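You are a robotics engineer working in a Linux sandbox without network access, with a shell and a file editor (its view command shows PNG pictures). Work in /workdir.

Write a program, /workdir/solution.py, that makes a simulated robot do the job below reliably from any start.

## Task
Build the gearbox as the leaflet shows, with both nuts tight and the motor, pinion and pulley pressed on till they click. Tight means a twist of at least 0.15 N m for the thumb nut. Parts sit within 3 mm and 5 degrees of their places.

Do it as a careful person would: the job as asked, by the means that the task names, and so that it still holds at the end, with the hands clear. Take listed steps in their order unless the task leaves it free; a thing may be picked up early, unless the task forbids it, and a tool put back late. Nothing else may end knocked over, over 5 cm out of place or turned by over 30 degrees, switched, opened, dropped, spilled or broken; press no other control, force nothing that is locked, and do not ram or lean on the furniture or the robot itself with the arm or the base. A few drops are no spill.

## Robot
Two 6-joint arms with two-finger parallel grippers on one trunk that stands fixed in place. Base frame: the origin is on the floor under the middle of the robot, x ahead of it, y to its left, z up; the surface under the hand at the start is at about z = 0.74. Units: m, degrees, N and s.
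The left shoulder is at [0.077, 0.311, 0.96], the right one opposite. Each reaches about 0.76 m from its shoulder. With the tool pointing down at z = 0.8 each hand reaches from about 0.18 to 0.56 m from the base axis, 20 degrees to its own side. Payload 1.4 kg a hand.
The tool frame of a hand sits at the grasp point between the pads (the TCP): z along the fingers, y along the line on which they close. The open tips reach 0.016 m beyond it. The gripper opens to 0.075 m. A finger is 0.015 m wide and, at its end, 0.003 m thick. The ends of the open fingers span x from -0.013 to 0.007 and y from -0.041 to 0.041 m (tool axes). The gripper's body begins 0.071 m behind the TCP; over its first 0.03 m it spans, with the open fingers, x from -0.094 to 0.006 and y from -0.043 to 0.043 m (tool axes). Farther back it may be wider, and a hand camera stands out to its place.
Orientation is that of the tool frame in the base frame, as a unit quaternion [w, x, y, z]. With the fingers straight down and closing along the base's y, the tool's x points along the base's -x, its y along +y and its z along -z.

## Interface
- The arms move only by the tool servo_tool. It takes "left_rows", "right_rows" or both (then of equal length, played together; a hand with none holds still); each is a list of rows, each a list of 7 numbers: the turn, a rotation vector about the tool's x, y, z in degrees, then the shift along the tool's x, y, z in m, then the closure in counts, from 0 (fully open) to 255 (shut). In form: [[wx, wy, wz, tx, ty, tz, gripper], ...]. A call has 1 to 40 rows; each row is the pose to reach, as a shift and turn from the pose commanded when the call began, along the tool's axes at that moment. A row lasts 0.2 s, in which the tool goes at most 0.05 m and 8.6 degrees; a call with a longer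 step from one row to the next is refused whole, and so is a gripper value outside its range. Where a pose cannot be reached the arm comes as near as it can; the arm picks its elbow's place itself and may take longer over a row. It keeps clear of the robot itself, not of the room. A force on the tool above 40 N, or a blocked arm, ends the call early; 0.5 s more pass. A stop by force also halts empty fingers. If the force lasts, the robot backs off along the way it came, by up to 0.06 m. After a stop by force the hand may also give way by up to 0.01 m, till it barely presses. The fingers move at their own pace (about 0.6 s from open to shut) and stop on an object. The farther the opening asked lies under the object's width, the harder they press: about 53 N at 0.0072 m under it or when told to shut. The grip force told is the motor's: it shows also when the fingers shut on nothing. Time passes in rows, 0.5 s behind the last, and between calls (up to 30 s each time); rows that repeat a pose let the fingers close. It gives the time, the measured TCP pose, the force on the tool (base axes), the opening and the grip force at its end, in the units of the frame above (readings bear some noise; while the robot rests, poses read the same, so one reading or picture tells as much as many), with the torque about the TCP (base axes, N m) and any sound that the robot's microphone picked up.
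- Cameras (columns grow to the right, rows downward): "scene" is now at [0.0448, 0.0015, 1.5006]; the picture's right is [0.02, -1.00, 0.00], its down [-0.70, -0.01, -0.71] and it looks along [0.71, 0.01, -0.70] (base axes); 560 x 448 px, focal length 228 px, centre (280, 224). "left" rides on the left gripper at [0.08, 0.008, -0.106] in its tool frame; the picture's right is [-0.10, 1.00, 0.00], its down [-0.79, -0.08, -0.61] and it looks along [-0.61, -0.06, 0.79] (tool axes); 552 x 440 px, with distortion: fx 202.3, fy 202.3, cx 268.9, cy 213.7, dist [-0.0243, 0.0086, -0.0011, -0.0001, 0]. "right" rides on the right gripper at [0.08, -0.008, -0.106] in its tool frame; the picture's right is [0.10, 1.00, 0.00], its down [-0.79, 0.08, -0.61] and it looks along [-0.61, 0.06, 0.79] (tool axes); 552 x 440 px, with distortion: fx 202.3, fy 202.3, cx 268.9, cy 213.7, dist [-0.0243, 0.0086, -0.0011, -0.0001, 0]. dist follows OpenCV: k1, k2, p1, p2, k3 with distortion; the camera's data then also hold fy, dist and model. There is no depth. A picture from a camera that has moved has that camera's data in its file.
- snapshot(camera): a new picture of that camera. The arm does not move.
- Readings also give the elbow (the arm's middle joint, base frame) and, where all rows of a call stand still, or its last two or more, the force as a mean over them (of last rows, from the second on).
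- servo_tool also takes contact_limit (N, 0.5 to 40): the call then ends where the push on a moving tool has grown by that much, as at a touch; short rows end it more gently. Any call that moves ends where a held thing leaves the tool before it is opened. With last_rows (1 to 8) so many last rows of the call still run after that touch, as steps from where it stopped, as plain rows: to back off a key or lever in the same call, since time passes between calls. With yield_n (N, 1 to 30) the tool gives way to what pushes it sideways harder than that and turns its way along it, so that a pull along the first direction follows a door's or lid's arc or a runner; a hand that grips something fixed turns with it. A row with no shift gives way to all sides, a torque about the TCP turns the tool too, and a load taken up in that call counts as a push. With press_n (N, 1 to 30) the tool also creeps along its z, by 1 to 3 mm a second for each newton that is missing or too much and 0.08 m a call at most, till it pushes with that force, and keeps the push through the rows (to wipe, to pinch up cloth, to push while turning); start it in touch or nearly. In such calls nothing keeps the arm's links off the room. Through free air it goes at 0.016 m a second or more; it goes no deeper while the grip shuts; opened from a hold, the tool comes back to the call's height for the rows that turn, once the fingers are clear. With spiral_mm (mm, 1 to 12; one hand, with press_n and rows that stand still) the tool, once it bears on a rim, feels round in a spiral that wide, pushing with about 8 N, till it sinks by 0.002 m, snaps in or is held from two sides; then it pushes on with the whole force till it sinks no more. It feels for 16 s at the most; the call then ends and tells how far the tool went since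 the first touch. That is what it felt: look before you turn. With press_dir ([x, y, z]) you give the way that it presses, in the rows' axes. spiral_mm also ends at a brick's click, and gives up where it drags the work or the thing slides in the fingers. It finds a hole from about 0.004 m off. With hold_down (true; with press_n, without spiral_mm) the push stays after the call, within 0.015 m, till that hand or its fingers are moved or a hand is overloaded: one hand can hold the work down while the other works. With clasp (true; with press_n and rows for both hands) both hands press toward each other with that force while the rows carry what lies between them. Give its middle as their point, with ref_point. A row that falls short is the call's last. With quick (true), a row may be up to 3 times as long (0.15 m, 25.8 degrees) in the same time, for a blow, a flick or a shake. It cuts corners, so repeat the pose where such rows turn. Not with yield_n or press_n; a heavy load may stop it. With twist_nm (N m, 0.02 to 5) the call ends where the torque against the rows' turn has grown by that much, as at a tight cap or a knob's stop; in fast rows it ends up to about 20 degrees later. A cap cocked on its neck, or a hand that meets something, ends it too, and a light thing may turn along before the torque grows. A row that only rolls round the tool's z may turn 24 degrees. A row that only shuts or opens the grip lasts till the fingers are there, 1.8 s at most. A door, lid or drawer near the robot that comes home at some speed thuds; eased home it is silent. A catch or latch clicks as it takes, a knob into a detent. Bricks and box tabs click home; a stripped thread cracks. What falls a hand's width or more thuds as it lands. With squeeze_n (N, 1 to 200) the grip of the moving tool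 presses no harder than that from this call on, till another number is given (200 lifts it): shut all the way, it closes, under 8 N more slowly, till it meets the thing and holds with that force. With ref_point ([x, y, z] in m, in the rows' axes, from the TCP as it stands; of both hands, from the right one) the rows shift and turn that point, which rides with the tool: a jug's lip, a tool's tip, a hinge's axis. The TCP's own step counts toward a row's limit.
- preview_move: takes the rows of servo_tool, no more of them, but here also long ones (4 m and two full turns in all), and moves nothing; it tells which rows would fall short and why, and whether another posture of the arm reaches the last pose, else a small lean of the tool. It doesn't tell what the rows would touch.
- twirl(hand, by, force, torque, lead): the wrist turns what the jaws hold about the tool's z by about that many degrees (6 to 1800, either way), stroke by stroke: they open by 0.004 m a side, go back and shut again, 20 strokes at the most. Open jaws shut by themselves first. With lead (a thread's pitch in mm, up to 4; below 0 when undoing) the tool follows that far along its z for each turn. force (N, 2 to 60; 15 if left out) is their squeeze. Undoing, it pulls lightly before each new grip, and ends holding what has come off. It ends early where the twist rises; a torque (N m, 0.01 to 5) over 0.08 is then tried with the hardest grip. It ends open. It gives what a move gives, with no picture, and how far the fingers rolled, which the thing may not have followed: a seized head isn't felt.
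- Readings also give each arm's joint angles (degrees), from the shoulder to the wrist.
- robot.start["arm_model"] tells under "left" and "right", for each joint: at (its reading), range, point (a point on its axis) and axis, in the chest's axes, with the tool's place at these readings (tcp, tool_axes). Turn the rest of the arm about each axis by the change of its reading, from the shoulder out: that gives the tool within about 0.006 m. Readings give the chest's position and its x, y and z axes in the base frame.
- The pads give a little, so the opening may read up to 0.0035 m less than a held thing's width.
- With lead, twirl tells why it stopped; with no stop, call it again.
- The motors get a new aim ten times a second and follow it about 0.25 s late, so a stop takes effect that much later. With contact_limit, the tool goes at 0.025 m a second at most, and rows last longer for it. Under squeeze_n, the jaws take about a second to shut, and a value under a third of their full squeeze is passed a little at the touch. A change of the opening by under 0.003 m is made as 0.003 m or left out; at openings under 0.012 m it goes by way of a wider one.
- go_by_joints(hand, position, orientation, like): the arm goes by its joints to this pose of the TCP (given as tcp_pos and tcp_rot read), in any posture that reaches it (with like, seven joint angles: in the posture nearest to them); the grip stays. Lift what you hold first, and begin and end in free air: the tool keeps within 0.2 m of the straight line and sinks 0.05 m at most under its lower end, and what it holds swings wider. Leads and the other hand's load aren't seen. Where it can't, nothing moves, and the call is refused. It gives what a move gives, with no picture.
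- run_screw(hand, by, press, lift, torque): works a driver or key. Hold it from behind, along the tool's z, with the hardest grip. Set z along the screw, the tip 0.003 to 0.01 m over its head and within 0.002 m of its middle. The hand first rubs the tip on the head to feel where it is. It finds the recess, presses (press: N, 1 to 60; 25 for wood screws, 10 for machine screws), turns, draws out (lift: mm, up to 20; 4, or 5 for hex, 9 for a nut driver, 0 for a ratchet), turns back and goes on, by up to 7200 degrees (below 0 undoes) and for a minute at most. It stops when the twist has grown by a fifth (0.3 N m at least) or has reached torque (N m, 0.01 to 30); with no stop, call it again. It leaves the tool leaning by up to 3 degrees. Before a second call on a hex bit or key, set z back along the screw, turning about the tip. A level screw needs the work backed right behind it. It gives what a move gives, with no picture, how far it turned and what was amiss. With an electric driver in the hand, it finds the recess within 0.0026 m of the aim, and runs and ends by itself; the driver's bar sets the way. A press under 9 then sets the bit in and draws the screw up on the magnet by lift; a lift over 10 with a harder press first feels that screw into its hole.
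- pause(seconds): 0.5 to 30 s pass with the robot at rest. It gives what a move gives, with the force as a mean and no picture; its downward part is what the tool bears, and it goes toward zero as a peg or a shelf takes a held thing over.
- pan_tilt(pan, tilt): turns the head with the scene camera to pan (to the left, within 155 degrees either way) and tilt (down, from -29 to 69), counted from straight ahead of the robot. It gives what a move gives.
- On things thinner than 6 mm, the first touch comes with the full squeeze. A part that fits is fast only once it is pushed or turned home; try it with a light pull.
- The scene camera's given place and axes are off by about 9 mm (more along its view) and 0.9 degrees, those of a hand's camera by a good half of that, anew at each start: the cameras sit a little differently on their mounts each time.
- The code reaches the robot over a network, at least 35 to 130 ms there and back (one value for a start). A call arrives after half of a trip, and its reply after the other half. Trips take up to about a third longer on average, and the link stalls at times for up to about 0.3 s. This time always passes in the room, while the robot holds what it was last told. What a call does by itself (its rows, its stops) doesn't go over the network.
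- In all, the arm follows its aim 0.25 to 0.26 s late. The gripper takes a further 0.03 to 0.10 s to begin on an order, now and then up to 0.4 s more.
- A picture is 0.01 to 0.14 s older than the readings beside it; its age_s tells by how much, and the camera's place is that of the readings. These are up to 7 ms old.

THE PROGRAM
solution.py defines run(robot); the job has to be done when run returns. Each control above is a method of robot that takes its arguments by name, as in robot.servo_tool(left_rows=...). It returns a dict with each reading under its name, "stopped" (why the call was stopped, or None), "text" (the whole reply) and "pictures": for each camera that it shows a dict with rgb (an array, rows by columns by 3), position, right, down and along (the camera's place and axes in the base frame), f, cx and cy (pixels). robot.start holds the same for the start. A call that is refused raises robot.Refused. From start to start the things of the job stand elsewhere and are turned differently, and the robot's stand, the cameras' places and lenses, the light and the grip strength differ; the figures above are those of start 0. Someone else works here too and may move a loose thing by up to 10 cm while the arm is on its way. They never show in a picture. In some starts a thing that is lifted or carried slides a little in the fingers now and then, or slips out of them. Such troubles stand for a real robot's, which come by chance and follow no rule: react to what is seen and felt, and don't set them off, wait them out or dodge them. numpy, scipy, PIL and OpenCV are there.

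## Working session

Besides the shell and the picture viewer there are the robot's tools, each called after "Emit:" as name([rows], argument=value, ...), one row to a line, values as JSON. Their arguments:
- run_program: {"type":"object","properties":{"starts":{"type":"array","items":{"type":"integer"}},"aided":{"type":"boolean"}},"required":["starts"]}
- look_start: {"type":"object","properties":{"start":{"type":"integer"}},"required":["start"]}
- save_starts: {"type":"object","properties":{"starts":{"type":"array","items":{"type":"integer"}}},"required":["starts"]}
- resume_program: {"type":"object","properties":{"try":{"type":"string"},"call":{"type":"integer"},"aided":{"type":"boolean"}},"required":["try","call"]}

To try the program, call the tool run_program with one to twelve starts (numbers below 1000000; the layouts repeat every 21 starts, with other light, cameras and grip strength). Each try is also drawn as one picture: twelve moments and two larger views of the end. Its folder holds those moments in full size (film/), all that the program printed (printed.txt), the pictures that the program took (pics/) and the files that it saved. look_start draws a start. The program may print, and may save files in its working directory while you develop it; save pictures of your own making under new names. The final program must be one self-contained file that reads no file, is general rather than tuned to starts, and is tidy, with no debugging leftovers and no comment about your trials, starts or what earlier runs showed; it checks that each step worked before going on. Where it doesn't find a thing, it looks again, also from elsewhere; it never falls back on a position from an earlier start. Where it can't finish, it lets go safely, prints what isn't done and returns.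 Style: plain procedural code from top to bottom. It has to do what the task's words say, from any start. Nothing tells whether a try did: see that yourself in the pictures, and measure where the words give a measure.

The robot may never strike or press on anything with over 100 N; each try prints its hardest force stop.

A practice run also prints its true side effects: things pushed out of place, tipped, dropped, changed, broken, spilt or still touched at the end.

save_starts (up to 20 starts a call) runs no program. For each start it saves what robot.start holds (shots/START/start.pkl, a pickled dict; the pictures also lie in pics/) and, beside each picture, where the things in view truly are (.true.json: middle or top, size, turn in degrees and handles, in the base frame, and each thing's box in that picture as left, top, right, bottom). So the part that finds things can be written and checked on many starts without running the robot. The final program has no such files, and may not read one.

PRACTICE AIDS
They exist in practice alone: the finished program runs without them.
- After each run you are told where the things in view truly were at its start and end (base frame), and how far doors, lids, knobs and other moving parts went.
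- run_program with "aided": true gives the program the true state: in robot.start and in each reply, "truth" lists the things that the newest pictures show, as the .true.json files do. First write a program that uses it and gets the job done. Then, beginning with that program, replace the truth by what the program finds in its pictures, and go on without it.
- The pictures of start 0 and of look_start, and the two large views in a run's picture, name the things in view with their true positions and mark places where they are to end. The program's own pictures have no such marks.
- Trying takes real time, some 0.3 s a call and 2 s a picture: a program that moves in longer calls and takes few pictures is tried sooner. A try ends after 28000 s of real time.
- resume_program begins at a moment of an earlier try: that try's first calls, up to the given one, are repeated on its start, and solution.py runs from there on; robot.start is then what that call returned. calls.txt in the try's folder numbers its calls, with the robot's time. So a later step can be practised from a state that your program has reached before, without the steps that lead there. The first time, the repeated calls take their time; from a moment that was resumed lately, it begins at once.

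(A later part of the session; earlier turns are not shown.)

Emit:
run_program(starts=[0,1,2,3,4,5,6,7,8,9,10,11], aided=true)

```text
start 0: the program ran to its end; ended at 232 s after 153 calls; force stops 0; side effects: gbx bridge is still touched; picture: runs/012_start0/film.png
truly, at the start (base frame, m): white double gear middle [0.547, 0.27, 0.772], turned -90.0 degrees; yellow double gear middle [0.629, 0.27, 0.772], turned -90.0 degrees; blue double gear middle [0.465, 0.27, 0.772], turned -90.0 degrees; red output gear middle [0.465, -0.22, 0.79], turned -90.0 degrees; long spacer middle [0.575, 0.19, 0.774], turned -90.0 degrees; pillar sleeve middle [0.575, -0.145, 0.785], turned -90.0 degrees; pillar sleeve middle [0.635, -0.145, 0.785], turned -90.0 degrees; bridge bar middle [0.65, 0.027, 0.777], turned -90.0 degrees; gearbox motor middle [0.455, 0.19, 0.782], turned -90.0 degrees; pinion gear middle [0.515, 0.19, 0.778], turned -90.0 degrees; thumb nut middle [0.455, -0.145, 0.772], turned -90.0 degrees; thumb nut middle [0.515, -0.145, 0.772], turned -90.0 degrees; output pulley middle [0.56, -0.22, 0.771], turned -90.0 degrees; gearbox plate middle [0.545, 0.028, 0.797], turned -90.0 degrees; gearbox board middle [0.55, 0.025, 0.759], turned -90.0 degrees
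truly, at the end (base frame, m): white double gear middle [0.547, 0.27, 0.772], turned -90.0 degrees; yellow double gear middle [0.629, 0.27, 0.772], turned -90.0 degrees; blue double gear middle [0.465, 0.27, 0.772], turned -90.0 degrees; red output gear middle [0.465, -0.22, 0.79], turned -90.0 degrees; long spacer middle [0.575, 0.19, 0.774], turned -90.0 degrees; short spacer middle [0.635, 0.19, 0.77], turned -90.0 degrees; pillar sleeve middle [0.545, 0.12, 0.793], turned -100.0 degrees; pillar sleeve middle [0.544, -0.065, 0.793], turned -80.0 degrees; bridge bar middle [0.545, 0.032, 0.832], turned -90.0 degrees; gearbox motor middle [0.455, 0.19, 0.782], turned -90.0 degrees; pinion gear middle [0.515, 0.19, 0.778], turned -90.0 degrees; thumb nut middle [0.455, -0.145, 0.772], turned -90.0 degrees; thumb nut middle [0.515, -0.145, 0.772], turned -90.0 degrees; output pulley middle [0.56, -0.22, 0.771], turned -90.0 degrees; gearbox plate middle [0.544, 0.027, 0.797], turned -90.0 degrees; gearbox board middle [0.55, 0.025, 0.759], turned -90.0 degrees

start 1: the program ran to its end; ended at 481 s after 229 calls; force stops 0; side effects: none; picture: runs/012_start1/film.png
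truly, at the start (base frame, m): white double gear middle [0.547, 0.27, 0.772], turned -90.0 degrees; yellow double gear middle [0.629, 0.27, 0.772], turned -90.0 degrees; blue double gear middle [0.465, 0.27, 0.772], turned -90.0 degrees; red output gear middle [0.465, -0.22, 0.79], turned -90.0 degrees; long spacer middle [0.575, 0.19, 0.774], turned -90.0 degrees; short spacer middle [0.635, 0.19, 0.77], turned -90.0 degrees; pillar sleeve middle [0.575, -0.145, 0.785], turned -90.0 degrees; pillar sleeve middle [0.635, -0.145, 0.785], turned -90.0 degrees; bridge bar middle [0.65, 0.027, 0.777], turned -90.0 degrees; gearbox motor middle [0.455, 0.19, 0.782], turned -90.0 degrees; pinion gear middle [0.515, 0.19, 0.778], turned -90.0 degrees; thumb nut middle [0.455, -0.145, 0.772], turned -90.0 degrees; thumb nut middle [0.515, -0.145, 0.772], turned -90.0 degrees; output pulley middle [0.56, -0.22, 0.771], turned -90.0 degrees
truly, at the end (base frame, m): white double gear middle [0.547, 0.27, 0.772], turned -90.0 degrees; yellow double gear middle [0.629, 0.27, 0.772], turned -90.0 degrees; blue double gear middle [0.465, 0.27, 0.772], turned -90.0 degrees; red output gear middle [0.465, -0.22, 0.79], turned -90.0 degrees; long spacer middle [0.575, 0.19, 0.774], turned -90.0 degrees; short spacer middle [0.635, 0.19, 0.77], turned -90.0 degrees; pillar sleeve middle [0.546, 0.12, 0.793], turned -74.0 degrees; pillar sleeve middle [0.546, -0.065, 0.793], turned -80.0 degrees; bridge bar middle [0.545, 0.028, 0.815], turned -90.0 degrees; gearbox motor middle [0.455, 0.19, 0.782], turned -90.0 degrees; pinion gear middle [0.515, 0.19, 0.778], turned -90.0 degrees; thumb nut middle [0.546, 0.12, 0.825], turned -126.0 degrees; thumb nut middle [0.515, -0.145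, 0.772], turned -90.0 degrees; output pulley middle [0.56, -0.22, 0.771], turned -90.0 degrees; gearbox plate middle [0.546, 0.028, 0.797], turned -90.0 degrees; gearbox board middle [0.55, 0.025, 0.759], turned -90.0 degrees

start 2: the program ran to its end; ended at 283 s after 164 calls; force stops 0; side effects: gbx plate tipped; gbx bridge is still touched; picture: runs/012_start2/film.png
truly, at the start (base frame, m): white double gear middle [0.547, 0.27, 0.772], turned -90.0 degrees; yellow double gear middle [0.629, 0.27, 0.772], turned -90.0 degrees; blue double gear middle [0.465, 0.27, 0.772], turned -90.0 degrees; red output gear middle [0.465, -0.22, 0.79], turned -90.0 degrees; long spacer middle [0.575, 0.19, 0.774], turned -90.0 degrees; short spacer middle [0.635, 0.19, 0.77], turned -90.0 degrees; pillar sleeve middle [0.575, -0.145, 0.785], turned -90.0 degrees; pillar sleeve middle [0.635, -0.145, 0.785], turned -90.0 degrees; bridge bar middle [0.65, 0.028, 0.777], turned -90.0 degrees; gearbox motor middle [0.455, 0.19, 0.782], turned -90.0 degrees; pinion gear middle [0.515, 0.19, 0.778], turned -90.0 degrees; thumb nut middle [0.455, -0.145, 0.772], turned -90.0 degrees; thumb nut middle [0.515, -0.145, 0.772], turned -90.0 degrees; output pulley middle [0.56, -0.22, 0.771], turned -90.0 degrees
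truly, at the end (base frame, m): white double gear middle [0.547, 0.27, 0.772], turned -90.0 degrees; yellow double gear middle [0.629, 0.27, 0.772], turned -90.0 degrees; blue double gear middle [0.465, 0.27, 0.772], turned -90.0 degrees; red output gear middle [0.465, -0.22, 0.79], turned -90.0 degrees; long spacer middle [0.575, 0.19, 0.774], turned -90.0 degrees; short spacer middle [0.635, 0.19, 0.77], turned -90.0 degrees; pillar sleeve middle [0.554, 0.115, 0.809], turned -96.0 degrees; pillar sleeve middle [0.518, -0.066, 0.815], turned -96.0 degrees; bridge bar middle [0.538, 0.023, 0.827], turned -89.0 degrees; gearbox motor middle [0.455, 0.19, 0.782], turned -90.0 degrees; pinion gear middle [0.515, 0.19, 0.778], turned -90.0 degrees; thumb nut middle [0.455, -0.145, 0.772], turned -90.0 degrees; thumb nut middle [0.515, -0.145, 0.772], turned -90.0 degrees; output pulley middle [0.56, -0.22, 0.771], turned -90.0 degrees; gearbox plate middle [0.54, 0.024, 0.814], turned -101.0 degrees; gearbox board middle [0.55, 0.025, 0.759], turned -90.0 degrees

start 3: the program ran to its end; ended at 374 s after 174 calls; force stops 0; side effects: none; picture: runs/012_start3/film.png
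truly, at the start (base frame, m): white double gear middle [0.547, 0.27, 0.772], turned -90.0 degrees; yellow double gear middle [0.629, 0.27, 0.772], turned -90.0 degrees; blue double gear middle [0.465, 0.27, 0.772], turned -90.0 degrees; red output gear middle [0.465, -0.22, 0.79], turned -90.0 degrees; long spacer middle [0.575, 0.19, 0.774], turned -90.0 degrees; short spacer middle [0.635, 0.19, 0.77], turned -90.0 degrees; pillar sleeve middle [0.575, -0.145, 0.785], turned -90.0 degrees; pillar sleeve middle [0.635, -0.145, 0.785], turned -90.0 degrees; bridge bar middle [0.65, 0.028, 0.777], turned -90.0 degrees; gearbox motor middle [0.455, 0.19, 0.782], turned -90.0 degrees; pinion gear middle [0.515, 0.19, 0.778], turned -90.0 degrees; thumb nut middle [0.455, -0.145, 0.772], turned -90.0 degrees; thumb nut middle [0.515, -0.145, 0.772], turned -90.0 degrees; output pulley middle [0.56, -0.22, 0.771], turned -90.0 degrees
truly, at the end (base frame, m): white double gear middle [0.547, 0.27, 0.772], turned -90.0 degrees; yellow double gear middle [0.629, 0.27, 0.772], turned -90.0 degrees; blue double gear middle [0.465, 0.27, 0.772], turned -90.0 degrees; red output gear middle [0.544, -0.017, 0.802], turned -139.0 degrees; long spacer middle [0.575, 0.19, 0.774], turned -90.0 degrees; short spacer middle [0.635, 0.19, 0.77], turned -90.0 degrees; pillar sleeve middle [0.575, -0.145, 0.785], turned -90.0 degrees; pillar sleeve middle [0.635, -0.145, 0.785], turned -90.0 degrees; bridge bar middle [0.65, 0.028, 0.777], turned -90.0 degrees; gearbox motor middle [0.455, 0.19, 0.782], turned -90.0 degrees; pinion gear middle [0.515, 0.19, 0.778], turned -90.0 degrees; thumb nut middle [0.455, -0.145, 0.772], turned -90.0 degrees; thumb nut middle [0.544,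 0.121, 0.825], turned -99.0 degrees; output pulley middle [0.544, -0.017, 0.825], turned -90.0 degrees; gearbox plate middle [0.544, 0.028, 0.797], turned -90.0 degrees; gearbox board middle [0.55, 0.025, 0.759], turned -90.0 degrees

start 4: the program ran to its end; ended at 362 s after 238 calls; force stops 0; side effects: none; picture: runs/012_start4/film.png
truly, at the start (base frame, m): white double gear middle [0.547, 0.27, 0.772], turned -90.0 degrees; yellow double gear middle [0.629, 0.27, 0.772], turned -90.0 degrees; blue double gear middle [0.465, 0.27, 0.772], turned -90.0 degrees; red output gear middle [0.465, -0.22, 0.79], turned -90.0 degrees; long spacer middle [0.575, 0.19, 0.774], turned -90.0 degrees; pillar sleeve middle [0.575, -0.145, 0.785], turned -90.0 degrees; pillar sleeve middle [0.635, -0.145, 0.785], turned -90.0 degrees; bridge bar middle [0.65, 0.028, 0.777], turned -90.0 degrees; gearbox motor middle [0.455, 0.19, 0.782], turned -90.0 degrees; pinion gear middle [0.515, 0.19, 0.778], turned -90.0 degrees; thumb nut middle [0.455, -0.145, 0.772], turned -90.0 degrees; thumb nut middle [0.515, -0.145, 0.772], turned -90.0 degrees; output pulley middle [0.56, -0.22, 0.771], turned -90.0 degrees; gearbox plate middle [0.545, 0.028, 0.797], turned -90.0 degrees; gearbox board middle [0.55, 0.025, 0.759], turned -90.0 degrees
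truly, at the end (base frame, m): white double gear middle [0.545, 0.067, 0.799], turned -129.0 degrees; yellow double gear middle [0.545, 0.041, 0.791], turned -140.0 degrees; blue double gear middle [0.545, 0.013, 0.783], turned -80.0 degrees; red output gear middle [0.545, -0.017, 0.802], turned -136.0 degrees; long spacer middle [0.545, 0.067, 0.782], turned -149.0 degrees; short spacer middle [0.545, 0.041, 0.778], turned -89.0 degrees; pillar sleeve middle [0.575, -0.145, 0.785], turned -90.0 degrees; pillar sleeve middle [0.635, -0.145, 0.785], turned -90.0 degrees; bridge bar middle [0.65, 0.028, 0.777], turned -90.0 degrees; gearbox motor middle [0.545, 0.091, 0.79], turned -89.0 degrees; pinion gear middle [0.545, 0.091, 0.805], turned -99.0 degrees; thumb nut middle [0.455, -0.145, 0.772], turned -90.0 degrees; output pulley middle [0.545, -0.017, 0.825], turned -91.0 degrees; gearbox plate middle [0.545, 0.028, 0.797], turned -90.0 degrees; gearbox board middle [0.55, 0.025, 0.759], turned -90.0 degrees; gearbox leaflet middle [0.828, 0.067, 0.873], turned -87.0 degrees

start 5: the program ran to its end; ended at 257 s after 165 calls; force stops 0; side effects: none; picture: runs/012_start5/film.png
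truly, at the start (base frame, m): white double gear middle [0.547, 0.27, 0.772], turned -90.0 degrees; yellow double gear middle [0.629, 0.27, 0.772], turned -90.0 degrees; blue double gear middle [0.465, 0.27, 0.772], turned -90.0 degrees; red output gear middle [0.465, -0.22, 0.79], turned -90.0 degrees; long spacer middle [0.575, 0.19, 0.774], turned -90.0 degrees; short spacer middle [0.635, 0.19, 0.77], turned -90.0 degrees; pillar sleeve middle [0.575, -0.145, 0.785], turned -90.0 degrees; pillar sleeve middle [0.635, -0.145, 0.785], turned -90.0 degrees; bridge bar middle [0.65, 0.027, 0.777], turned -90.0 degrees; gearbox motor middle [0.455, 0.19, 0.782], turned -90.0 degrees; pinion gear middle [0.515, 0.19, 0.778], turned -90.0 degrees; thumb nut middle [0.455, -0.145, 0.772], turned -90.0 degrees; thumb nut middle [0.515, -0.145, 0.772], turned -90.0 degrees; output pulley middle [0.56, -0.22, 0.771], turned -90.0 degrees
truly, at the end (base frame, m): white double gear middle [0.547, 0.27, 0.772], turned -90.0 degrees; yellow double gear middle [0.629, 0.27, 0.772], turned -90.0 degrees; blue double gear middle [0.465, 0.27, 0.772], turned -90.0 degrees; red output gear middle [0.465, -0.22, 0.79], turned -90.0 degrees; long spacer middle [0.538, 0.143, 0.771], turned -103.0 degrees; short spacer middle [0.635, 0.19, 0.77], turned -90.0 degrees; pillar sleeve middle [0.575, -0.145, 0.785], turned -90.0 degrees; pillar sleeve middle [0.635, -0.145, 0.785], turned -90.0 degrees; bridge bar middle [0.65, 0.027, 0.777], turned -90.0 degrees; gearbox motor middle [0.545, 0.09, 0.791], turned -91.0 degrees; pinion gear middle [0.561, 0.082, 0.778], turned 108.0 degrees; thumb nut middle [0.455, -0.145, 0.772], turned -90.0 degrees; thumb nut middle [0.515,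 -0.145, 0.772], turned -90.0 degrees; output pulley middle [0.56, -0.22, 0.771], turned -90.0 degrees; gearbox plate middle [0.545, 0.028, 0.797], turned -90.0 degrees; gearbox board middle [0.55, 0.025, 0.759], turned -90.0 degrees

start 6: the program ran to its end; ended at 433 s after 211 calls; force stops 0; side effects: none; picture: runs/012_start6/film.png
truly, at the start (base frame, m): white double gear middle [0.547, 0.27, 0.772], turned -90.0 degrees; yellow double gear middle [0.629, 0.27, 0.772], turned -90.0 degrees; blue double gear middle [0.465, 0.27, 0.772], turned -90.0 degrees; red output gear middle [0.465, -0.22, 0.79], turned -90.0 degrees; long spacer middle [0.575, 0.19, 0.774], turned -90.0 degrees; short spacer middle [0.635, 0.19, 0.77], turned -90.0 degrees; pillar sleeve middle [0.575, -0.145, 0.785], turned -90.0 degrees; pillar sleeve middle [0.635, -0.145, 0.785], turned -90.0 degrees; bridge bar middle [0.65, 0.027, 0.777], turned -90.0 degrees; gearbox motor middle [0.455, 0.19, 0.782], turned -90.0 degrees; pinion gear middle [0.515, 0.19, 0.778], turned -90.0 degrees; thumb nut middle [0.455, -0.145, 0.772], turned -90.0 degrees; thumb nut middle [0.515, -0.145, 0.772], turned -90.0 degrees; output pulley middle [0.56, -0.22, 0.771], turned -90.0 degrees
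truly, at the end (base frame, m): white double gear middle [0.547, 0.27, 0.772], turned -90.0 degrees; yellow double gear middle [0.629, 0.27, 0.772], turned -90.0 degrees; blue double gear middle [0.465, 0.27, 0.772], turned -90.0 degrees; red output gear middle [0.465, -0.22, 0.79], turned -90.0 degrees; long spacer middle [0.575, 0.19, 0.774], turned -90.0 degrees; short spacer middle [0.635, 0.19, 0.77], turned -90.0 degrees; pillar sleeve middle [0.545, 0.119, 0.793], turned -81.0 degrees; pillar sleeve middle [0.544, -0.066, 0.793], turned -81.0 degrees; bridge bar middle [0.544, 0.027, 0.815], turned -90.0 degrees; gearbox motor middle [0.455, 0.19, 0.782], turned -90.0 degrees; pinion gear middle [0.515, 0.19, 0.778], turned -90.0 degrees; thumb nut middle [0.455, -0.145, 0.772], turned -90.0 degrees; thumb nut middle [0.544, -0.066, 0.825], turned -111.0 degrees; output pulley middle [0.56, -0.22, 0.771], turned -90.0 degrees; gearbox plate middle [0.545, 0.027, 0.797], turned -90.0 degrees; gearbox board middle [0.55, 0.025, 0.759], turned -90.0 degrees

start 7: the program ran to its end; ended at 163 s after 98 calls; force stops 0; side effects: none; picture: runs/012_start7/film.png
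truly, at the start (base frame, m): white double gear middle [0.547, 0.27, 0.772], turned -90.0 degrees; yellow double gear middle [0.629, 0.27, 0.772], turned -90.0 degrees; blue double gear middle [0.465, 0.27, 0.772], turned -90.0 degrees; red output gear middle [0.465, -0.22, 0.79], turned -90.0 degrees; long spacer middle [0.575, 0.19, 0.774], turned -90.0 degrees; short spacer middle [0.635, 0.19, 0.77], turned -90.0 degrees; pillar sleeve middle [0.575, -0.145, 0.785], turned -90.0 degrees; pillar sleeve middle [0.635, -0.145, 0.785], turned -90.0 degrees; bridge bar middle [0.65, 0.028, 0.777], turned -90.0 degrees; gearbox motor middle [0.455, 0.19, 0.782], turned -90.0 degrees; pinion gear middle [0.515, 0.19, 0.778], turned -90.0 degrees; thumb nut middle [0.455, -0.145, 0.772], turned -90.0 degrees; thumb nut middle [0.515, -0.145, 0.772], turned -90.0 degrees; output pulley middle [0.56, -0.22, 0.771], turned -90.0 degrees
truly, at the end (base frame, m): white double gear middle [0.547, 0.27, 0.772], turned -90.0 degrees; blue double gear middle [0.465, 0.27, 0.772], turned -90.0 degrees; red output gear middle [0.465, -0.22, 0.79], turned -90.0 degrees; pillar sleeve middle [0.545, 0.12, 0.793], turned -71.0 degrees; pillar sleeve middle [0.544, -0.065, 0.793], turned -82.0 degrees; bridge bar middle [0.611, 0.031, 0.767], turned -91.0 degrees; gearbox motor middle [0.455, 0.19, 0.782], turned -90.0 degrees; thumb nut middle [0.455, -0.145, 0.772], turned -90.0 degrees; thumb nut middle [0.515, -0.145, 0.772], turned -90.0 degrees; output pulley middle [0.56, -0.22, 0.771], turned -90.0 degrees; gearbox plate middle [0.545, 0.027, 0.797], turned -90.0 degrees; gearbox board middle [0.55, 0.025, 0.759], turned -90.0 degrees; gearbox leaflet middle [0.831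, 0.023, 0.873], turned -88.0 degrees

start 8: the program ran to its end; ended at 446 s after 232 calls; force stops 0; side effects: none; picture: runs/012_start8/film.png
truly, at the start (base frame, m): white double gear middle [0.547, 0.27, 0.772], turned -90.0 degrees; yellow double gear middle [0.629, 0.27, 0.772], turned -90.0 degrees; blue double gear middle [0.465, 0.27, 0.772], turned -90.0 degrees; red output gear middle [0.465, -0.22, 0.79], turned -90.0 degrees; long spacer middle [0.575, 0.19, 0.774], turned -90.0 degrees; short spacer middle [0.635, 0.19, 0.77], turned -90.0 degrees; pillar sleeve middle [0.575, -0.145, 0.785], turned -90.0 degrees; pillar sleeve middle [0.635, -0.145, 0.785], turned -90.0 degrees; bridge bar middle [0.65, 0.028, 0.777], turned -90.0 degrees; gearbox motor middle [0.455, 0.19, 0.782], turned -90.0 degrees; pinion gear middle [0.515, 0.19, 0.778], turned -90.0 degrees; thumb nut middle [0.455, -0.145, 0.772], turned -90.0 degrees; thumb nut middle [0.515, -0.145, 0.772], turned -90.0 degrees; output pulley middle [0.56, -0.22, 0.771], turned -90.0 degrees
truly, at the end (base frame, m): white double gear middle [0.547, 0.27, 0.772], turned -90.0 degrees; yellow double gear middle [0.629, 0.27, 0.772], turned -90.0 degrees; blue double gear middle [0.465, 0.27, 0.772], turned -90.0 degrees; red output gear middle [0.465, -0.22, 0.79], turned -90.0 degrees; long spacer middle [0.575, 0.19, 0.774], turned -90.0 degrees; short spacer middle [0.635, 0.19, 0.77], turned -90.0 degrees; pillar sleeve middle [0.546, 0.121, 0.793], turned -81.0 degrees; pillar sleeve middle [0.545, -0.064, 0.793], turned -82.0 degrees; bridge bar middle [0.545, 0.028, 0.815], turned -90.0 degrees; gearbox motor middle [0.455, 0.19, 0.782],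 turned -90.0 degrees; pinion gear middle [0.515, 0.19, 0.778], turned -90.0 degrees; thumb nut middle [0.544, -0.065, 0.825], turned 143.0 degrees; thumb nut middle [0.515, -0.145, 0.772], turned -90.0 degrees; output pulley middle [0.56, -0.22, 0.771], turned -90.0 degrees; gearbox plate middle [0.545, 0.028, 0.797], turned -90.0 degrees; gearbox board middle [0.55, 0.025, 0.759], turned -90.0 degrees

start 9: the program ran to its end; ended at 362 s after 185 calls; force stops 0; side effects: none; picture: runs/012_start9/film.png
truly, at the start (base frame, m): white double gear middle [0.547, 0.27, 0.772], turned -90.0 degrees; yellow double gear middle [0.629, 0.27, 0.772], turned -90.0 degrees; blue double gear middle [0.465, 0.27, 0.772], turned -90.0 degrees; red output gear middle [0.465, -0.22, 0.79], turned -90.0 degrees; long spacer middle [0.575, 0.19, 0.774], turned -90.0 degrees; short spacer middle [0.635, 0.19, 0.77], turned -90.0 degrees; pillar sleeve middle [0.575, -0.145, 0.785], turned -90.0 degrees; pillar sleeve middle [0.635, -0.145, 0.785], turned -90.0 degrees; bridge bar middle [0.65, 0.028, 0.777], turned -90.0 degrees; gearbox motor middle [0.455, 0.19, 0.782], turned -90.0 degrees; pinion gear middle [0.515, 0.19, 0.778], turned -90.0 degrees; thumb nut middle [0.455, -0.145, 0.772], turned -90.0 degrees; thumb nut middle [0.515, -0.145, 0.772], turned -90.0 degrees; output pulley middle [0.56, -0.22, 0.771], turned -90.0 degrees
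truly, at the end (base frame, m): white double gear middle [0.547, 0.27, 0.772], turned -90.0 degrees; yellow double gear middle [0.629, 0.27, 0.772], turned -90.0 degrees; blue double gear middle [0.465, 0.27, 0.772], turned -90.0 degrees; red output gear middle [0.545, -0.018, 0.802], turned -151.0 degrees; long spacer middle [0.575, 0.19, 0.774], turned -90.0 degrees; short spacer middle [0.635, 0.19, 0.77], turned -90.0 degrees; pillar sleeve middle [0.575, -0.145, 0.785], turned -90.0 degrees; pillar sleeve middle [0.635, -0.145, 0.785], turned -90.0 degrees; bridge bar middle [0.65, 0.028, 0.777], turned -90.0 degrees; gearbox motor middle [0.455, 0.19, 0.782], turned -90.0 degrees; pinion gear middle [0.515, 0.19, 0.778], turned -90.0 degrees; thumb nut middle [0.544, -0.065, 0.825], turned -135.0 degrees; thumb nut middle [0.515, -0.145, 0.772], turned -90.0 degrees; output pulley middle [0.545, -0.018, 0.826], turned 176.0 degrees; gearbox plate middle [0.545, 0.028, 0.797], turned -90.0 degrees; gearbox board middle [0.55, 0.025, 0.759], turned -90.0 degrees

start 10: the program ran to its end; ended at 74 s after 42 calls; force stops 0; side effects: none; picture: runs/012_start10/film.png
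truly, at the start (base frame, m): white double gear middle [0.547, 0.27, 0.772], turned -90.0 degrees; yellow double gear middle [0.629, 0.27, 0.772], turned -90.0 degrees; blue double gear middle [0.465, 0.27, 0.772], turned -90.0 degrees; red output gear middle [0.465, -0.22, 0.79], turned -90.0 degrees; long spacer middle [0.575, 0.19, 0.774], turned -90.0 degrees; short spacer middle [0.635, 0.19, 0.77], turned -90.0 degrees; pillar sleeve middle [0.575, -0.145, 0.785], turned -90.0 degrees; pillar sleeve middle [0.635, -0.145, 0.785], turned -90.0 degrees; bridge bar middle [0.65, 0.028, 0.777], turned -90.0 degrees; gearbox motor middle [0.455, 0.19, 0.782], turned -90.0 degrees; pinion gear middle [0.515, 0.19, 0.778], turned -90.0 degrees; thumb nut middle [0.455, -0.145, 0.772], turned -90.0 degrees; thumb nut middle [0.515, -0.145, 0.772], turned -90.0 degrees; output pulley middle [0.56, -0.22, 0.771], turned -90.0 degrees
truly, at the end (base frame, m): white double gear middle [0.547, 0.27, 0.772], turned -90.0 degrees; yellow double gear middle [0.629, 0.27, 0.772], turned -90.0 degrees; blue double gear middle [0.465, 0.27, 0.772], turned -90.0 degrees; red output gear middle [0.465, -0.22, 0.79], turned -90.0 degrees; long spacer middle [0.575, 0.19, 0.774], turned -90.0 degrees; short spacer middle [0.635, 0.19, 0.77], turned -90.0 degrees; pillar sleeve middle [0.575, -0.145, 0.785], turned -90.0 degrees; pillar sleeve middle [0.635, -0.145, 0.785], turned -90.0 degrees; bridge bar middle [0.65, 0.028, 0.777], turned -90.0 degrees; gearbox motor middle [0.457, 0.192, 0.782], turned -121.0 degrees; pinion gear middle [0.515, 0.19, 0.778], turned -90.0 degrees; thumb nut middle [0.455, -0.145, 0.772], turned -90.0 degrees; thumb nut middle [0.515, -0.145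, 0.772], turned -90.0 degrees; output pulley middle [0.56, -0.22, 0.771], turned -90.0 degrees; gearbox plate middle [0.545, 0.028, 0.797], turned -90.0 degrees; gearbox board middle [0.55, 0.025, 0.759], turned -90.0 degrees

start 11: the program ran to its end; ended at 381 s after 251 calls; force stops 0; side effects: none; picture: runs/012_start11/film.png
truly, at the start (base frame, m): white double gear middle [0.547, 0.27, 0.772], turned -90.0 degrees; yellow double gear middle [0.629, 0.27, 0.772], turned -90.0 degrees; blue double gear middle [0.465, 0.27, 0.772], turned -90.0 degrees; red output gear middle [0.465, -0.22, 0.79], turned -90.0 degrees; long spacer middle [0.575, 0.19, 0.774], turned -90.0 degrees; short spacer middle [0.635, 0.19, 0.77], turned -90.0 degrees; pillar sleeve middle [0.575, -0.145, 0.785], turned -90.0 degrees; pillar sleeve middle [0.635, -0.145, 0.785], turned -90.0 degrees; bridge bar middle [0.65, 0.027, 0.777], turned -90.0 degrees; gearbox motor middle [0.455, 0.19, 0.782], turned -90.0 degrees; pinion gear middle [0.515, 0.19, 0.778], turned -90.0 degrees; thumb nut middle [0.455, -0.145, 0.772], turned -90.0 degrees; thumb nut middle [0.515, -0.145, 0.772], turned -90.0 degrees; output pulley middle [0.56, -0.22, 0.771], turned -90.0 degrees
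truly, at the end (base frame, m): white double gear middle [0.545, 0.066, 0.799], turned -129.0 degrees; yellow double gear middle [0.545, 0.04, 0.791], turned -140.0 degrees; blue double gear middle [0.545, 0.012, 0.783], turned -80.0 degrees; red output gear middle [0.545, -0.018, 0.802], turned -139.0 degrees; long spacer middle [0.545, 0.066, 0.782], turned -148.0 degrees; short spacer middle [0.545, 0.04, 0.778], turned -89.0 degrees; pillar sleeve middle [0.575, -0.145, 0.785], turned -90.0 degrees; pillar sleeve middle [0.635, -0.145, 0.785], turned -90.0 degrees; bridge bar middle [0.65, 0.028, 0.777], turned -90.0 degrees; gearbox motor middle [0.545, 0.091, 0.79], turned -90.0 degrees; pinion gear middle [0.545, 0.091, 0.805], turned -97.0 degrees; thumb nut middle [0.455, -0.145, 0.772], turned -90.0 degrees; thumb nut middle [0.515, -0.145, 0.772], turned -90.0 degrees; output pulley middle [0.545, -0.017, 0.826], turned -90.0 degrees; gearbox plate middle [0.545, 0.028, 0.797], turned -90.0 degrees; gearbox board middle [0.55, 0.025, 0.759], turned -90.0 degrees
```

```bash
cd /workdir; ls; ls runs | tail -30; wc -l src/*.py dev/*.py
```

```text
__pycache__
dev
pics
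runs
shots
solution.py
src
start0
003_start1
004_start1
005_start1
006_start1
006_start2
006_start3
007_start0
007_start1
007_start4
007_start5
007_start6
007_start7
008_start1
008_start5
009_start1
010_start1
011_start1
011_start2
012_start0
012_start1
012_start10
012_start11
012_start2
012_start3
012_start4
012_start5
012_start6
012_start7
012_start8
012_start9
   207 src/a_shapes.py
   212 src/b_state.py
   268 src/c_vision.py
   150 src/d_motion.py
   137 src/e_search.py
   135 src/f_plan.py
   165 src/g_skills.py
   190 src/h_parts.py
    19 src/i_run.py
    85 dev/ba.py
    26 dev/common.py
    15 dev/e1.py
    19 dev/e2.py
    32 dev/e3.py
    37 dev/e4.py
    22 dev/hooks.py
    42 dev/kin.py
    49 dev/lib0.py
    30 dev/lib1.py
    25 dev/m2.py
   138 dev/mock.py
    35 dev/model0.py
    16 dev/mont.py
    72 dev/off.py
    32 dev/replay.py
    13 dev/t1.py
    31 dev/t2.py
    10 dev/t3.py
    17 dev/t4.py
    16 dev/t5.py
    33 dev/t6.py
    15 dev/t7.py
    14 dev/u1.py
    25 dev/u2.py
    14 dev/u3.py
    15 dev/u4.py
    57 dev/u5.py
    22 dev/u6.py
    24 dev/u7.py
    12 dev/u8.py
    18 dev/v1.py
    20 dev/v2.py
     9 dev/v3.py
     8 dev/v4.py
     7 dev/v5.py
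     9 dev/v6.py
   192 dev/vis.py
    18 dev/w1.py
    18 dev/w2.py
     9 dev/w3.py
    20 dev/w4.py
    25 dev/w5.py
    10 dev/w6.py
     7 dev/w7.py
    44 dev/x1.py
    31 dev/x2.py
    64 dev/x3.py
    21 dev/x4.py
    79 dev/x5.py
    58 dev/x6.py
  3143 total
```

```bash
cd /workdir; cat src/a_*.py src/b_*.py
```

```text
"""Builds the gearbox of the leaflet.

Lengths are in millimetres. The bench frame sits on the middle of the green board, x away
from the robot, y to its left, z up. One Kalman filter holds the poses of the board, the
plate, the parts and the cameras, and the errors of the joints; every picture corrects it by
fitting the edges of the known shapes.
"""
import cv2
import numpy as np
from scipy.spatial import ConvexHull
from scipy.spatial.transform import Rotation

HANDS = ("left", "right")
SIDE = {"left": 1, "right": -1}
OTHER = {"left": "right", "right": "left"}
ARM_FRAMES = [*HANDS, *((hand, side) for hand in HANDS for side in (-1, 1))]
UP = np.array([0.0, 0.0, 1.0])


# ---------------------------------------------------------------- poses and shapes

def turn(vector):
    return cv2.Rodrigues(np.asarray(vector, float))[0]


def turn_vector(rotation):
    return Rotation.from_matrix(rotation[:3, :3]).as_rotvec()


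def pose(place=(0, 0, 0), rotation=np.eye(3)):
    matrix = np.eye(4)
    matrix[:3, :3], matrix[:3, 3] = rotation, place
    return matrix


def yawed(degrees):
    return pose(rotation=turn(UP * np.radians(degrees)))


def heading_of(place):
    return np.degrees(np.arctan2(-place[0, 1], place[1, 1]))


def inverse(matrix):
    return pose(-matrix[:3, 3] @ matrix[:3, :3], matrix[:3, :3].T)


def carried(matrix, points):
    return np.asarray(points, float) @ matrix[:3, :3].T + matrix[:3, 3]


def cross_matrix(vector):
    x, y, z = vector
    return np.array([[0, -z, y], [z, 0, -x], [-y, x, 0]])


def unit(vectors):
    return vectors / (np.linalg.norm(vectors, axis=-1, keepdims=True) + 1e-12)


def solid(corners, stuff, edges="tbs", rough=1.0):
    """A convex solid; edges names those that pictures show well: top, bottom, sides."""
    corners = np.array(corners, float)
    hull = ConvexHull(corners)
    planes, face = np.unique(hull.equations.round(5), axis=0, return_inverse=True)
    low, high = corners.min(0), corners.max(0)
    lines, ribs = [], []
    for i, (triangle, neighbours) in enumerate(zip(hull.simplices, hull.neighbors)):
        for k, j in enumerate(neighbours):
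            a, b = triangle[k - 1], triangle[k - 2]
            heights = corners[[a, b], 2]
            kind = "t" if heights.min() == high[2] else "b" if heights.max() == low[2] else "s"
            if face[i] < face[j]:
                ribs.append(corners[[a, b]])
                if kind in edges:
                    lines.append((a, b, face[i], face[j], "tbs".index(kind)))
    middle = (low + high) / 2
    radius = np.linalg.norm(corners - middle, axis=1).max()
    step = max(1.5, radius / 12)
    ribs = np.vstack([np.linspace(a, b, int(np.linalg.norm(b - a) / step) + 2) for a, b in ribs])
    ribs = ribs[np.unique((ribs / step).round(), axis=0, return_index=True)[1]]
    return dict(corners=corners, ribs=ribs, planes=planes, lines=np.array(lines, int).reshape(-1, 5),
                stuff=stuff, rough=rough, middle=middle, half=(high - low) / 2, radius=radius)


def prism(outline, low, high, *looks):
    return solid([(x, y, z) for x, y in outline for z in (low, high)], *looks)


def box(x, y, half_x, half_y, *rest):
    return prism([(x + i * half_x, y + j * half_y) for i in (-1, 1) for j in (-1, 1)], *rest)


def circle(radius, count=24):
    angles = (np.arange(count) + 0.5) * 2 * np.pi / count
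    return radius * np.c_[np.cos(angles), np.sin(angles)]


def rod(y, radius, *rest):
    return prism(circle(radius * 1.006) + (0, y), *rest)


def double_gear(radius, stuff):
    return [rod(0, radius, 9, 14, stuff, "tbs", 1.6), rod(0, 6.6, 0, 9, stuff, "bs", 1.6)]


def finger(side):
    """Tip and root of a finger in tool axes, with the pad at y = 0."""
    tip = [(6.7, 0, 16), (6.7, 2.85, 16), (-4.3, 0, 16), (-4.3, 2.6, 16)]
    waist = [(6.9, 0, -6), (6.9, 6.6, -6), (-24.5, 0, -6), (-24.5, 6.6, -6)]
    root = [(7, 0, -66), (7, 22, -47), (7, 22, -66), (-51, 0, -35), (-51, 9, -35),
            (-94, 0, -51), (-94, 10, -51), (-94, 0, -66), (-94, 10, -66)]
    return [solid(np.multiply(tip + waist, (1, side, 1)), "finger", "ts"),
            solid(np.multiply(waist + root, (1, side, 1)), "hand", "")]


def palm(side):
    camera = pose((80, 8 * side, -106), turn((0, -0.66, 0)))
    return [box(-44, 0, 50, 52, -101, -62, "hand", ""),
            prism(circle(34, 12) + (-43, 0), -215, -101, "hand", ""),
            solid(carried(camera, box(0, 0, 15, 15, -28, 0, "")["corners"]), "lens", ""),
            box(35, 4 * side, 45, 10, -128, -106, "lens", "")]


PEG = (-35, 165, 8)


def board():
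    solids = [box(0, 0, 145, 300, -25, 0, "board", "t"),
              prism(circle(4.1) + PEG[:2], 0, PEG[2], "wood", ""),
              prism(circle(1, 6) + PEG[:2], PEG[2], PEG[2] + 5, "steel", ""),
              box(-132, 231, 7.5, 57, 0, 0.2, "label", "")]
    for i in (-1, 1):
        solids.append(box(100, 2.5 + i * 60, 14.75, 3, 0, 10, "wood"))
        for j in (-1, 1):
            solids.append(box(-5 + i * 39.5, 2.5 + j * 104.5, 3.4, 10.9, 0, 6, "wood"))
            solids.append(box(-5 + i * 28.6, 2.5 + j * 111.9, 7.5, 3.4, 0, 6, "wood"))
    return solids


PILLAR, POCKET, AXLE_1, AXLE_2, AXLE_3, AXLE_4 = 92.5, 62.5, 38.5, 12.5, -15.5, -45.5


def plate():
    return [box(0, 0, 34.7, 107.1, 0, 8, "metal", "t"),
            box(0, POCKET, 10.4, 12.9, 8, 21, "black"),
            box(27.3, POCKET, 3.1, 7.9, 8, 16, "terminal"),
            rod(PILLAR, 3, 8, 64, "steel", "s"), rod(-PILLAR, 3, 8, 64, "steel", "s"),
            rod(AXLE_1, 2, 8, 42, "steel", "s"), rod(AXLE_2, 2, 8, 34, "steel", "s"),
            rod(AXLE_3, 2, 11, 26, "steel", "s"), rod(AXLE_4, 2, 12, 33, "steel", "s"),
            rod(AXLE_3, 5.9, 8, 11, "brass"), rod(AXLE_4, 5.9, 8, 12, "brass")]


def part_shapes():
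    """Each part stands upright on its own origin."""
    can = np.clip(circle(10, 32), (-7.5, -10), (7.5, 10))
    sleeve = [rod(0, 7, 0, 40, "black")]
    nut = [rod(0, 11.8, 4, 14, "black"), rod(0, 7.5, 0, 4, "black", "bs")]
    return {
        "motor": [prism(can, 0, 23.5, "mirror", "bs"), prism(can, 23.5, 24, "metal", "t"),
                  rod(0, 1, 24, 34, "steel", "s")],
        "pinion": [rod(0, 6.6, 0, 10, "orange", "tbs", 1.6)],
        "long spacer": [rod(0, 6, 0, 19, "brass")],
        "short spacer": [rod(0, 6, 0, 11, "grey")],
        "red gear": [rod(0, 24.5, 0, 5, "red", "tbs", 1.6), rod(0, 5.4, 5, 41, "red", "ts"),
                     rod(0, 3, 41, 50, "red", "ts")],
        "blue gear": double_gear(22.5, "blue"),
        "yellow gear": double_gear(20.3, "yellow"),
        "white gear": double_gear(18.3, "white"),
        "first sleeve": sleeve,
        "second sleeve": sleeve,
        "bridge": [box(0, 0, 11, 104.4, 0, 5, "metal", "t")],
        "first nut": nut,
        "second nut": nut,
        "pulley": [rod(0, 17.8, 9, 12, "teal", "t"), rod(0, 15, 3, 9, "teal", ""),
                   rod(0, 17.8, 0, 3, "teal", "b")],
    }


SHAPES = part_shapes()

# width: between the pads; low: the fingertips' height on the part; y, seat: its place on the
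# plate; entry: the height at which it meets its pin; pressed: whether it has to click home.
PARTS = {
    "motor": dict(width=20, low=16, y=POCKET, seat=8, entry=21, pressed=True),
    "pinion": dict(width=12.5, low=2.5, y=POCKET, seat=35, entry=42, pressed=True),
    "long spacer": dict(width=12, low=9, y=AXLE_1, seat=8, entry=44),
    "short spacer": dict(width=12, low=3, y=AXLE_2, seat=8, entry=36),
    "red gear": dict(width=11, low=25, y=AXLE_4, seat=12, entry=35),
    "blue gear": dict(width=45, low=6.5, y=AXLE_3, seat=11, entry=28),
    "yellow gear": dict(width=41, low=6.5, y=AXLE_2, seat=19, entry=36),
    "white gear": dict(width=37, low=6.5, y=AXLE_1, seat=27, entry=44),
    "first sleeve": dict(width=14, low=24, y=PILLAR, seat=8, entry=64),
    "second sleeve": dict(width=14, low=24, y=-PILLAR, seat=8, entry=64),
    "bridge": dict(width=22, low=-3, y=0, seat=48, entry=64),
    "first nut": dict(width=24, low=5, y=PILLAR, seat=53, entry=64),
    "second nut": dict(width=24, low=5, y=-PILLAR, seat=53, entry=64),
    "pulley": dict(width=36, low=2, y=AXLE_4, seat=54, entry=62, pressed=True),
}


def corners_of(name):
    return np.vstack([shape["corners"] for shape in SHAPES[name]])


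def height_of(name):
    return corners_of(name)[:, 2].max()


# ---------------------------------------------------------------- arms

JOINTS = [0, 1, 3, 4, 5, 6]
arms = {}


def set_up_arm(hand, start):
    model = start["arm_model"][hand]
    u, _, vt = np.linalg.svd(np.array(model["tool_axes"]).T)
    chest = np.array(start["chest position"])
    arms[hand] = dict(axes=unit(np.array(model["axis"], float)[JOINTS]),
                      points=(np.array(model["point"])[JOINTS] + chest) * 1000,
                      zero=np.radians(model["at"])[JOINTS],
                      limits=np.radians(model["range"])[JOINTS],
                      tool=pose((model["tcp"] + chest) * 1000, u @ vt))


def forward(hand, angles):
    """The tool's pose in the base frame, and each joint's twist (shift at the origin, turn)."""
    arm, link, axes, points = arms[hand], np.eye(4), [], []
    for axis, point, angle in zip(arm["axes"], arm["points"], angles - arm["zero"]):
        axes.append(link[:3, :3] @ axis)
        points.append(link[:3, :3] @ point + link[:3, 3])
        rotation = turn(axis * angle)
        link = link @ pose(point - rotation @ point, rotation)
    return link @ arm["tool"], np.vstack([np.cross(points, axes).T, np.transpose(axes)])


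def backward(hand, goal, angles):
    """Joint angles near the given ones for a tool pose in the base frame, and the miss."""
    for _ in range(25):
        tool, twists = forward(hand, angles)
        twists[:3] -= cross_matrix(tool[:3, 3]) @ twists[3:]
        twists[3:] *= 300
        miss = np.r_[goal[:3, 3] - tool[:3, 3], 300 * turn_vector(goal @ inverse(tool))]
        if np.abs(miss).max() < 0.005:
            break
        step = np.linalg.solve(twists.T @ twists + np.eye(6), twists.T @ miss)
        angles = angles + step / max(1, np.abs(step).max() / 0.4)
    return angles, np.linalg.norm(miss)


# ---------------------------------------------------------------- the filter

frames = {}
belief = dict(covariance=np.zeros((0, 0)))
SAG = np.radians(0.15)


def spread(shift, degrees):
    return np.r_[np.broadcast_to(shift, 3), np.radians(np.broadcast_to(degrees, 3))]


def new_slot(sigmas):
    old = belief["covariance"]
    belief["covariance"] = np.diag(np.r_[np.zeros(len(old)), np.square(sigmas)])
    belief["covariance"][:len(old), :len(old)] = old
    return slice(len(old), len(old) + len(sigmas))


def set_frame(name, parent, local, sigmas, solids=None):
    """Adds a frame, or starts its estimate afresh."""
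    frame = frames.setdefault(name, dict(solids=[]))
    if "slot" not in frame:
        frame["slot"] = new_slot(sigmas)
    frame.update(parent=parent, local=local, solids=frame["solids"] if solids is None else solids)
    belief["covariance"][frame["slot"]] = 0
    belief["covariance"][:, frame["slot"]] = 0
    doubt(name, sigmas)


def doubt(name, sigmas):
    slot = frames[name]["slot"]
    belief["covariance"][slot, slot] += np.diag(np.square(sigmas))


def set_up_hand(hand, start):
    set_up_arm(hand, start)
    slot = new_slot([np.radians(2)] * 6 + [SAG] * 6)
    frames[hand] = dict(parent="base", slot=slot, errors=np.zeros(12), solids=palm(SIDE[hand]))
    for side in (-1, 1):
        frames[hand, side] = dict(parent=hand, solids=finger(side))
    read_arm(hand, start)
    mount = inverse(read_pose(hand, start)) @ camera_pose(start["pictures"][hand])
    set_up_camera(hand, hand, mount, 1)


def set_up_camera(camera, parent, mount, looseness):
    """A camera's place is least certain along its view."""
    set_frame(camera + " camera", parent, mount, looseness * spread(2.7, 0.4))
    slot, depth = frames[camera + " camera"]["slot"], np.r_[7 * looseness * mount[:3, 2], 0, 0, 0]
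    belief["covariance"][slot, slot] += np.outer(depth, depth)


def read_pose(hand, reply):
    rotation = Rotation.from_quat(np.roll(reply[hand + "_tcp_rot"], -1)).as_matrix()
    return pose(np.array(reply[hand + "_tcp_pos"]) * 1000, rotation)


def camera_pose(picture):
    u, _, vt = np.linalg.svd(np.array([picture[k] for k in ("right", "down", "along")]).T)
    return pose(np.array(picture["position"]) * 1000, u @ vt)


def read_arm(hand, reply):
    """Takes in a reading. The part of the joint errors that hangs on the posture fades."""
    arm, frame = arms[hand], frames[hand]
    rough = np.radians(reply[hand + "_joint angles"])[JOINTS]
    angles = backward(hand, read_pose(hand, reply), rough)[0]
    kept = np.exp(-np.linalg.norm(angles - arm.get("angles", angles)) / 0.6)
    slot = slice(frame["slot"].start + 6, frame["slot"].stop)
    covariance = belief["covariance"]
    covariance[slot] *= kept
    covariance[:, slot] *= kept
    covariance[slot, slot] += np.eye(6) * SAG ** 2 * (1 - kept ** 2)
    frame["errors"] = frame["errors"] * np.repeat([1, kept], 6)
    arm.update(angles=angles, gap=reply[hand + "_finger_gap"] * 1000)
    for side in (-1, 1):
        frames[hand, side]["local"] = pose((0, side * arm["gap"] / 2, 0))


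def joint_errors(hand):
    return frames[hand]["errors"].reshape(2, 6).sum(0)


def located(name):
    """A frame's pose on the bench, and how it twists with the filter's state."""
    if name is None:
        return np.eye(4), np.zeros((6, len(belief["covariance"])))
    frame = frames[name]
    parent, twists = located(frame["parent"])
    if name in HANDS:
        local, own = forward(name, arms[name]["angles"] + joint_errors(name))
        twists[:, frame["slot"]] = np.tile(own_twists(parent, parent) @ own, 2)
    else:
        local = frame["local"]
        if "slot" in frame:
            twists[:, frame["slot"]] = own_twists(parent, parent @ local)
    return parent @ local, twists


def own_twists(parent, child):
    twists = np.kron(np.eye(2), parent[:3, :3])
    twists[:3, 3:] = cross_matrix(child[:3, 3]) @ parent[:3, :3]
    return twists


def where(name, seen_from=None):
    return inverse(located(seen_from)[0]) @ located(name)[0]


def nudge(change):
    for name, frame in frames.items():
        if name in HANDS:
            frame["errors"] = frame["errors"] + change[frame["slot"]]
        elif "slot" in frame:
            step, local = change[frame["slot"]], frame["local"]
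            frame["local"] = pose(local[:3, 3] + step[:3], turn(step[3:]) @ local[:3, :3])


def relative(name, other):
    """A frame's pose in another, and how that pose changes with the filter's state."""
    (child, child_twists), (parent, parent_twists) = located(name), located(other)
    slopes = np.linalg.solve(own_twists(parent, child), child_twists - parent_twists)
    return inverse(parent) @ child, slopes


def attach(name, parent):
    local, slopes = relative(name, parent)
    change = np.eye(len(belief["covariance"]))
    change[frames[name]["slot"]] = slopes
    belief["covariance"] = change @ belief["covariance"] @ change.T
    frames[name].update(parent=parent, local=local)


def constrain(name, other, goal, sigmas):
    """Tells the filter that a frame lies at that pose in another, where the sigmas are finite."""
    local, slopes = relative(name, other)
    miss = np.r_[goal[:3, 3] - local[:3, 3], turn_vector(goal @ inverse(local))]
    told = np.isfinite(sigmas)
    slopes, covariance = slopes[told], belief["covariance"]
    expected = slopes @ covariance @ slopes.T + np.diag(np.square(sigmas[told]))
    gain = np.linalg.solve(expected, slopes @ covariance).T
    belief["covariance"] = covariance - gain @ expected @ gain.T
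    nudge(gain @ miss[told])


def remembered():
    return {name: dict(frame) for name, frame in frames.items()}, belief["covariance"].copy()


def recall(memory):
    frames.clear()
    frames.update({name: dict(frame) for name, frame in memory[0].items()})
    belief["covariance"] = memory[1].copy()


def seat_of(name):
    return where("plate") @ pose((0, PARTS[name]["y"], PARTS[name]["seat"]))


def offset_of(name):
    """How far a part's foot is from its seat."""
    return where(name)[:3, 3] - seat_of(name)[:3, 3]


def standing(name):
    """A part's place, with its turn only if it is the bridge."""
    place = where(name)
    return pose(place[:3, 3]) @ yawed(heading_of(place) if name == "bridge" else 0)
```

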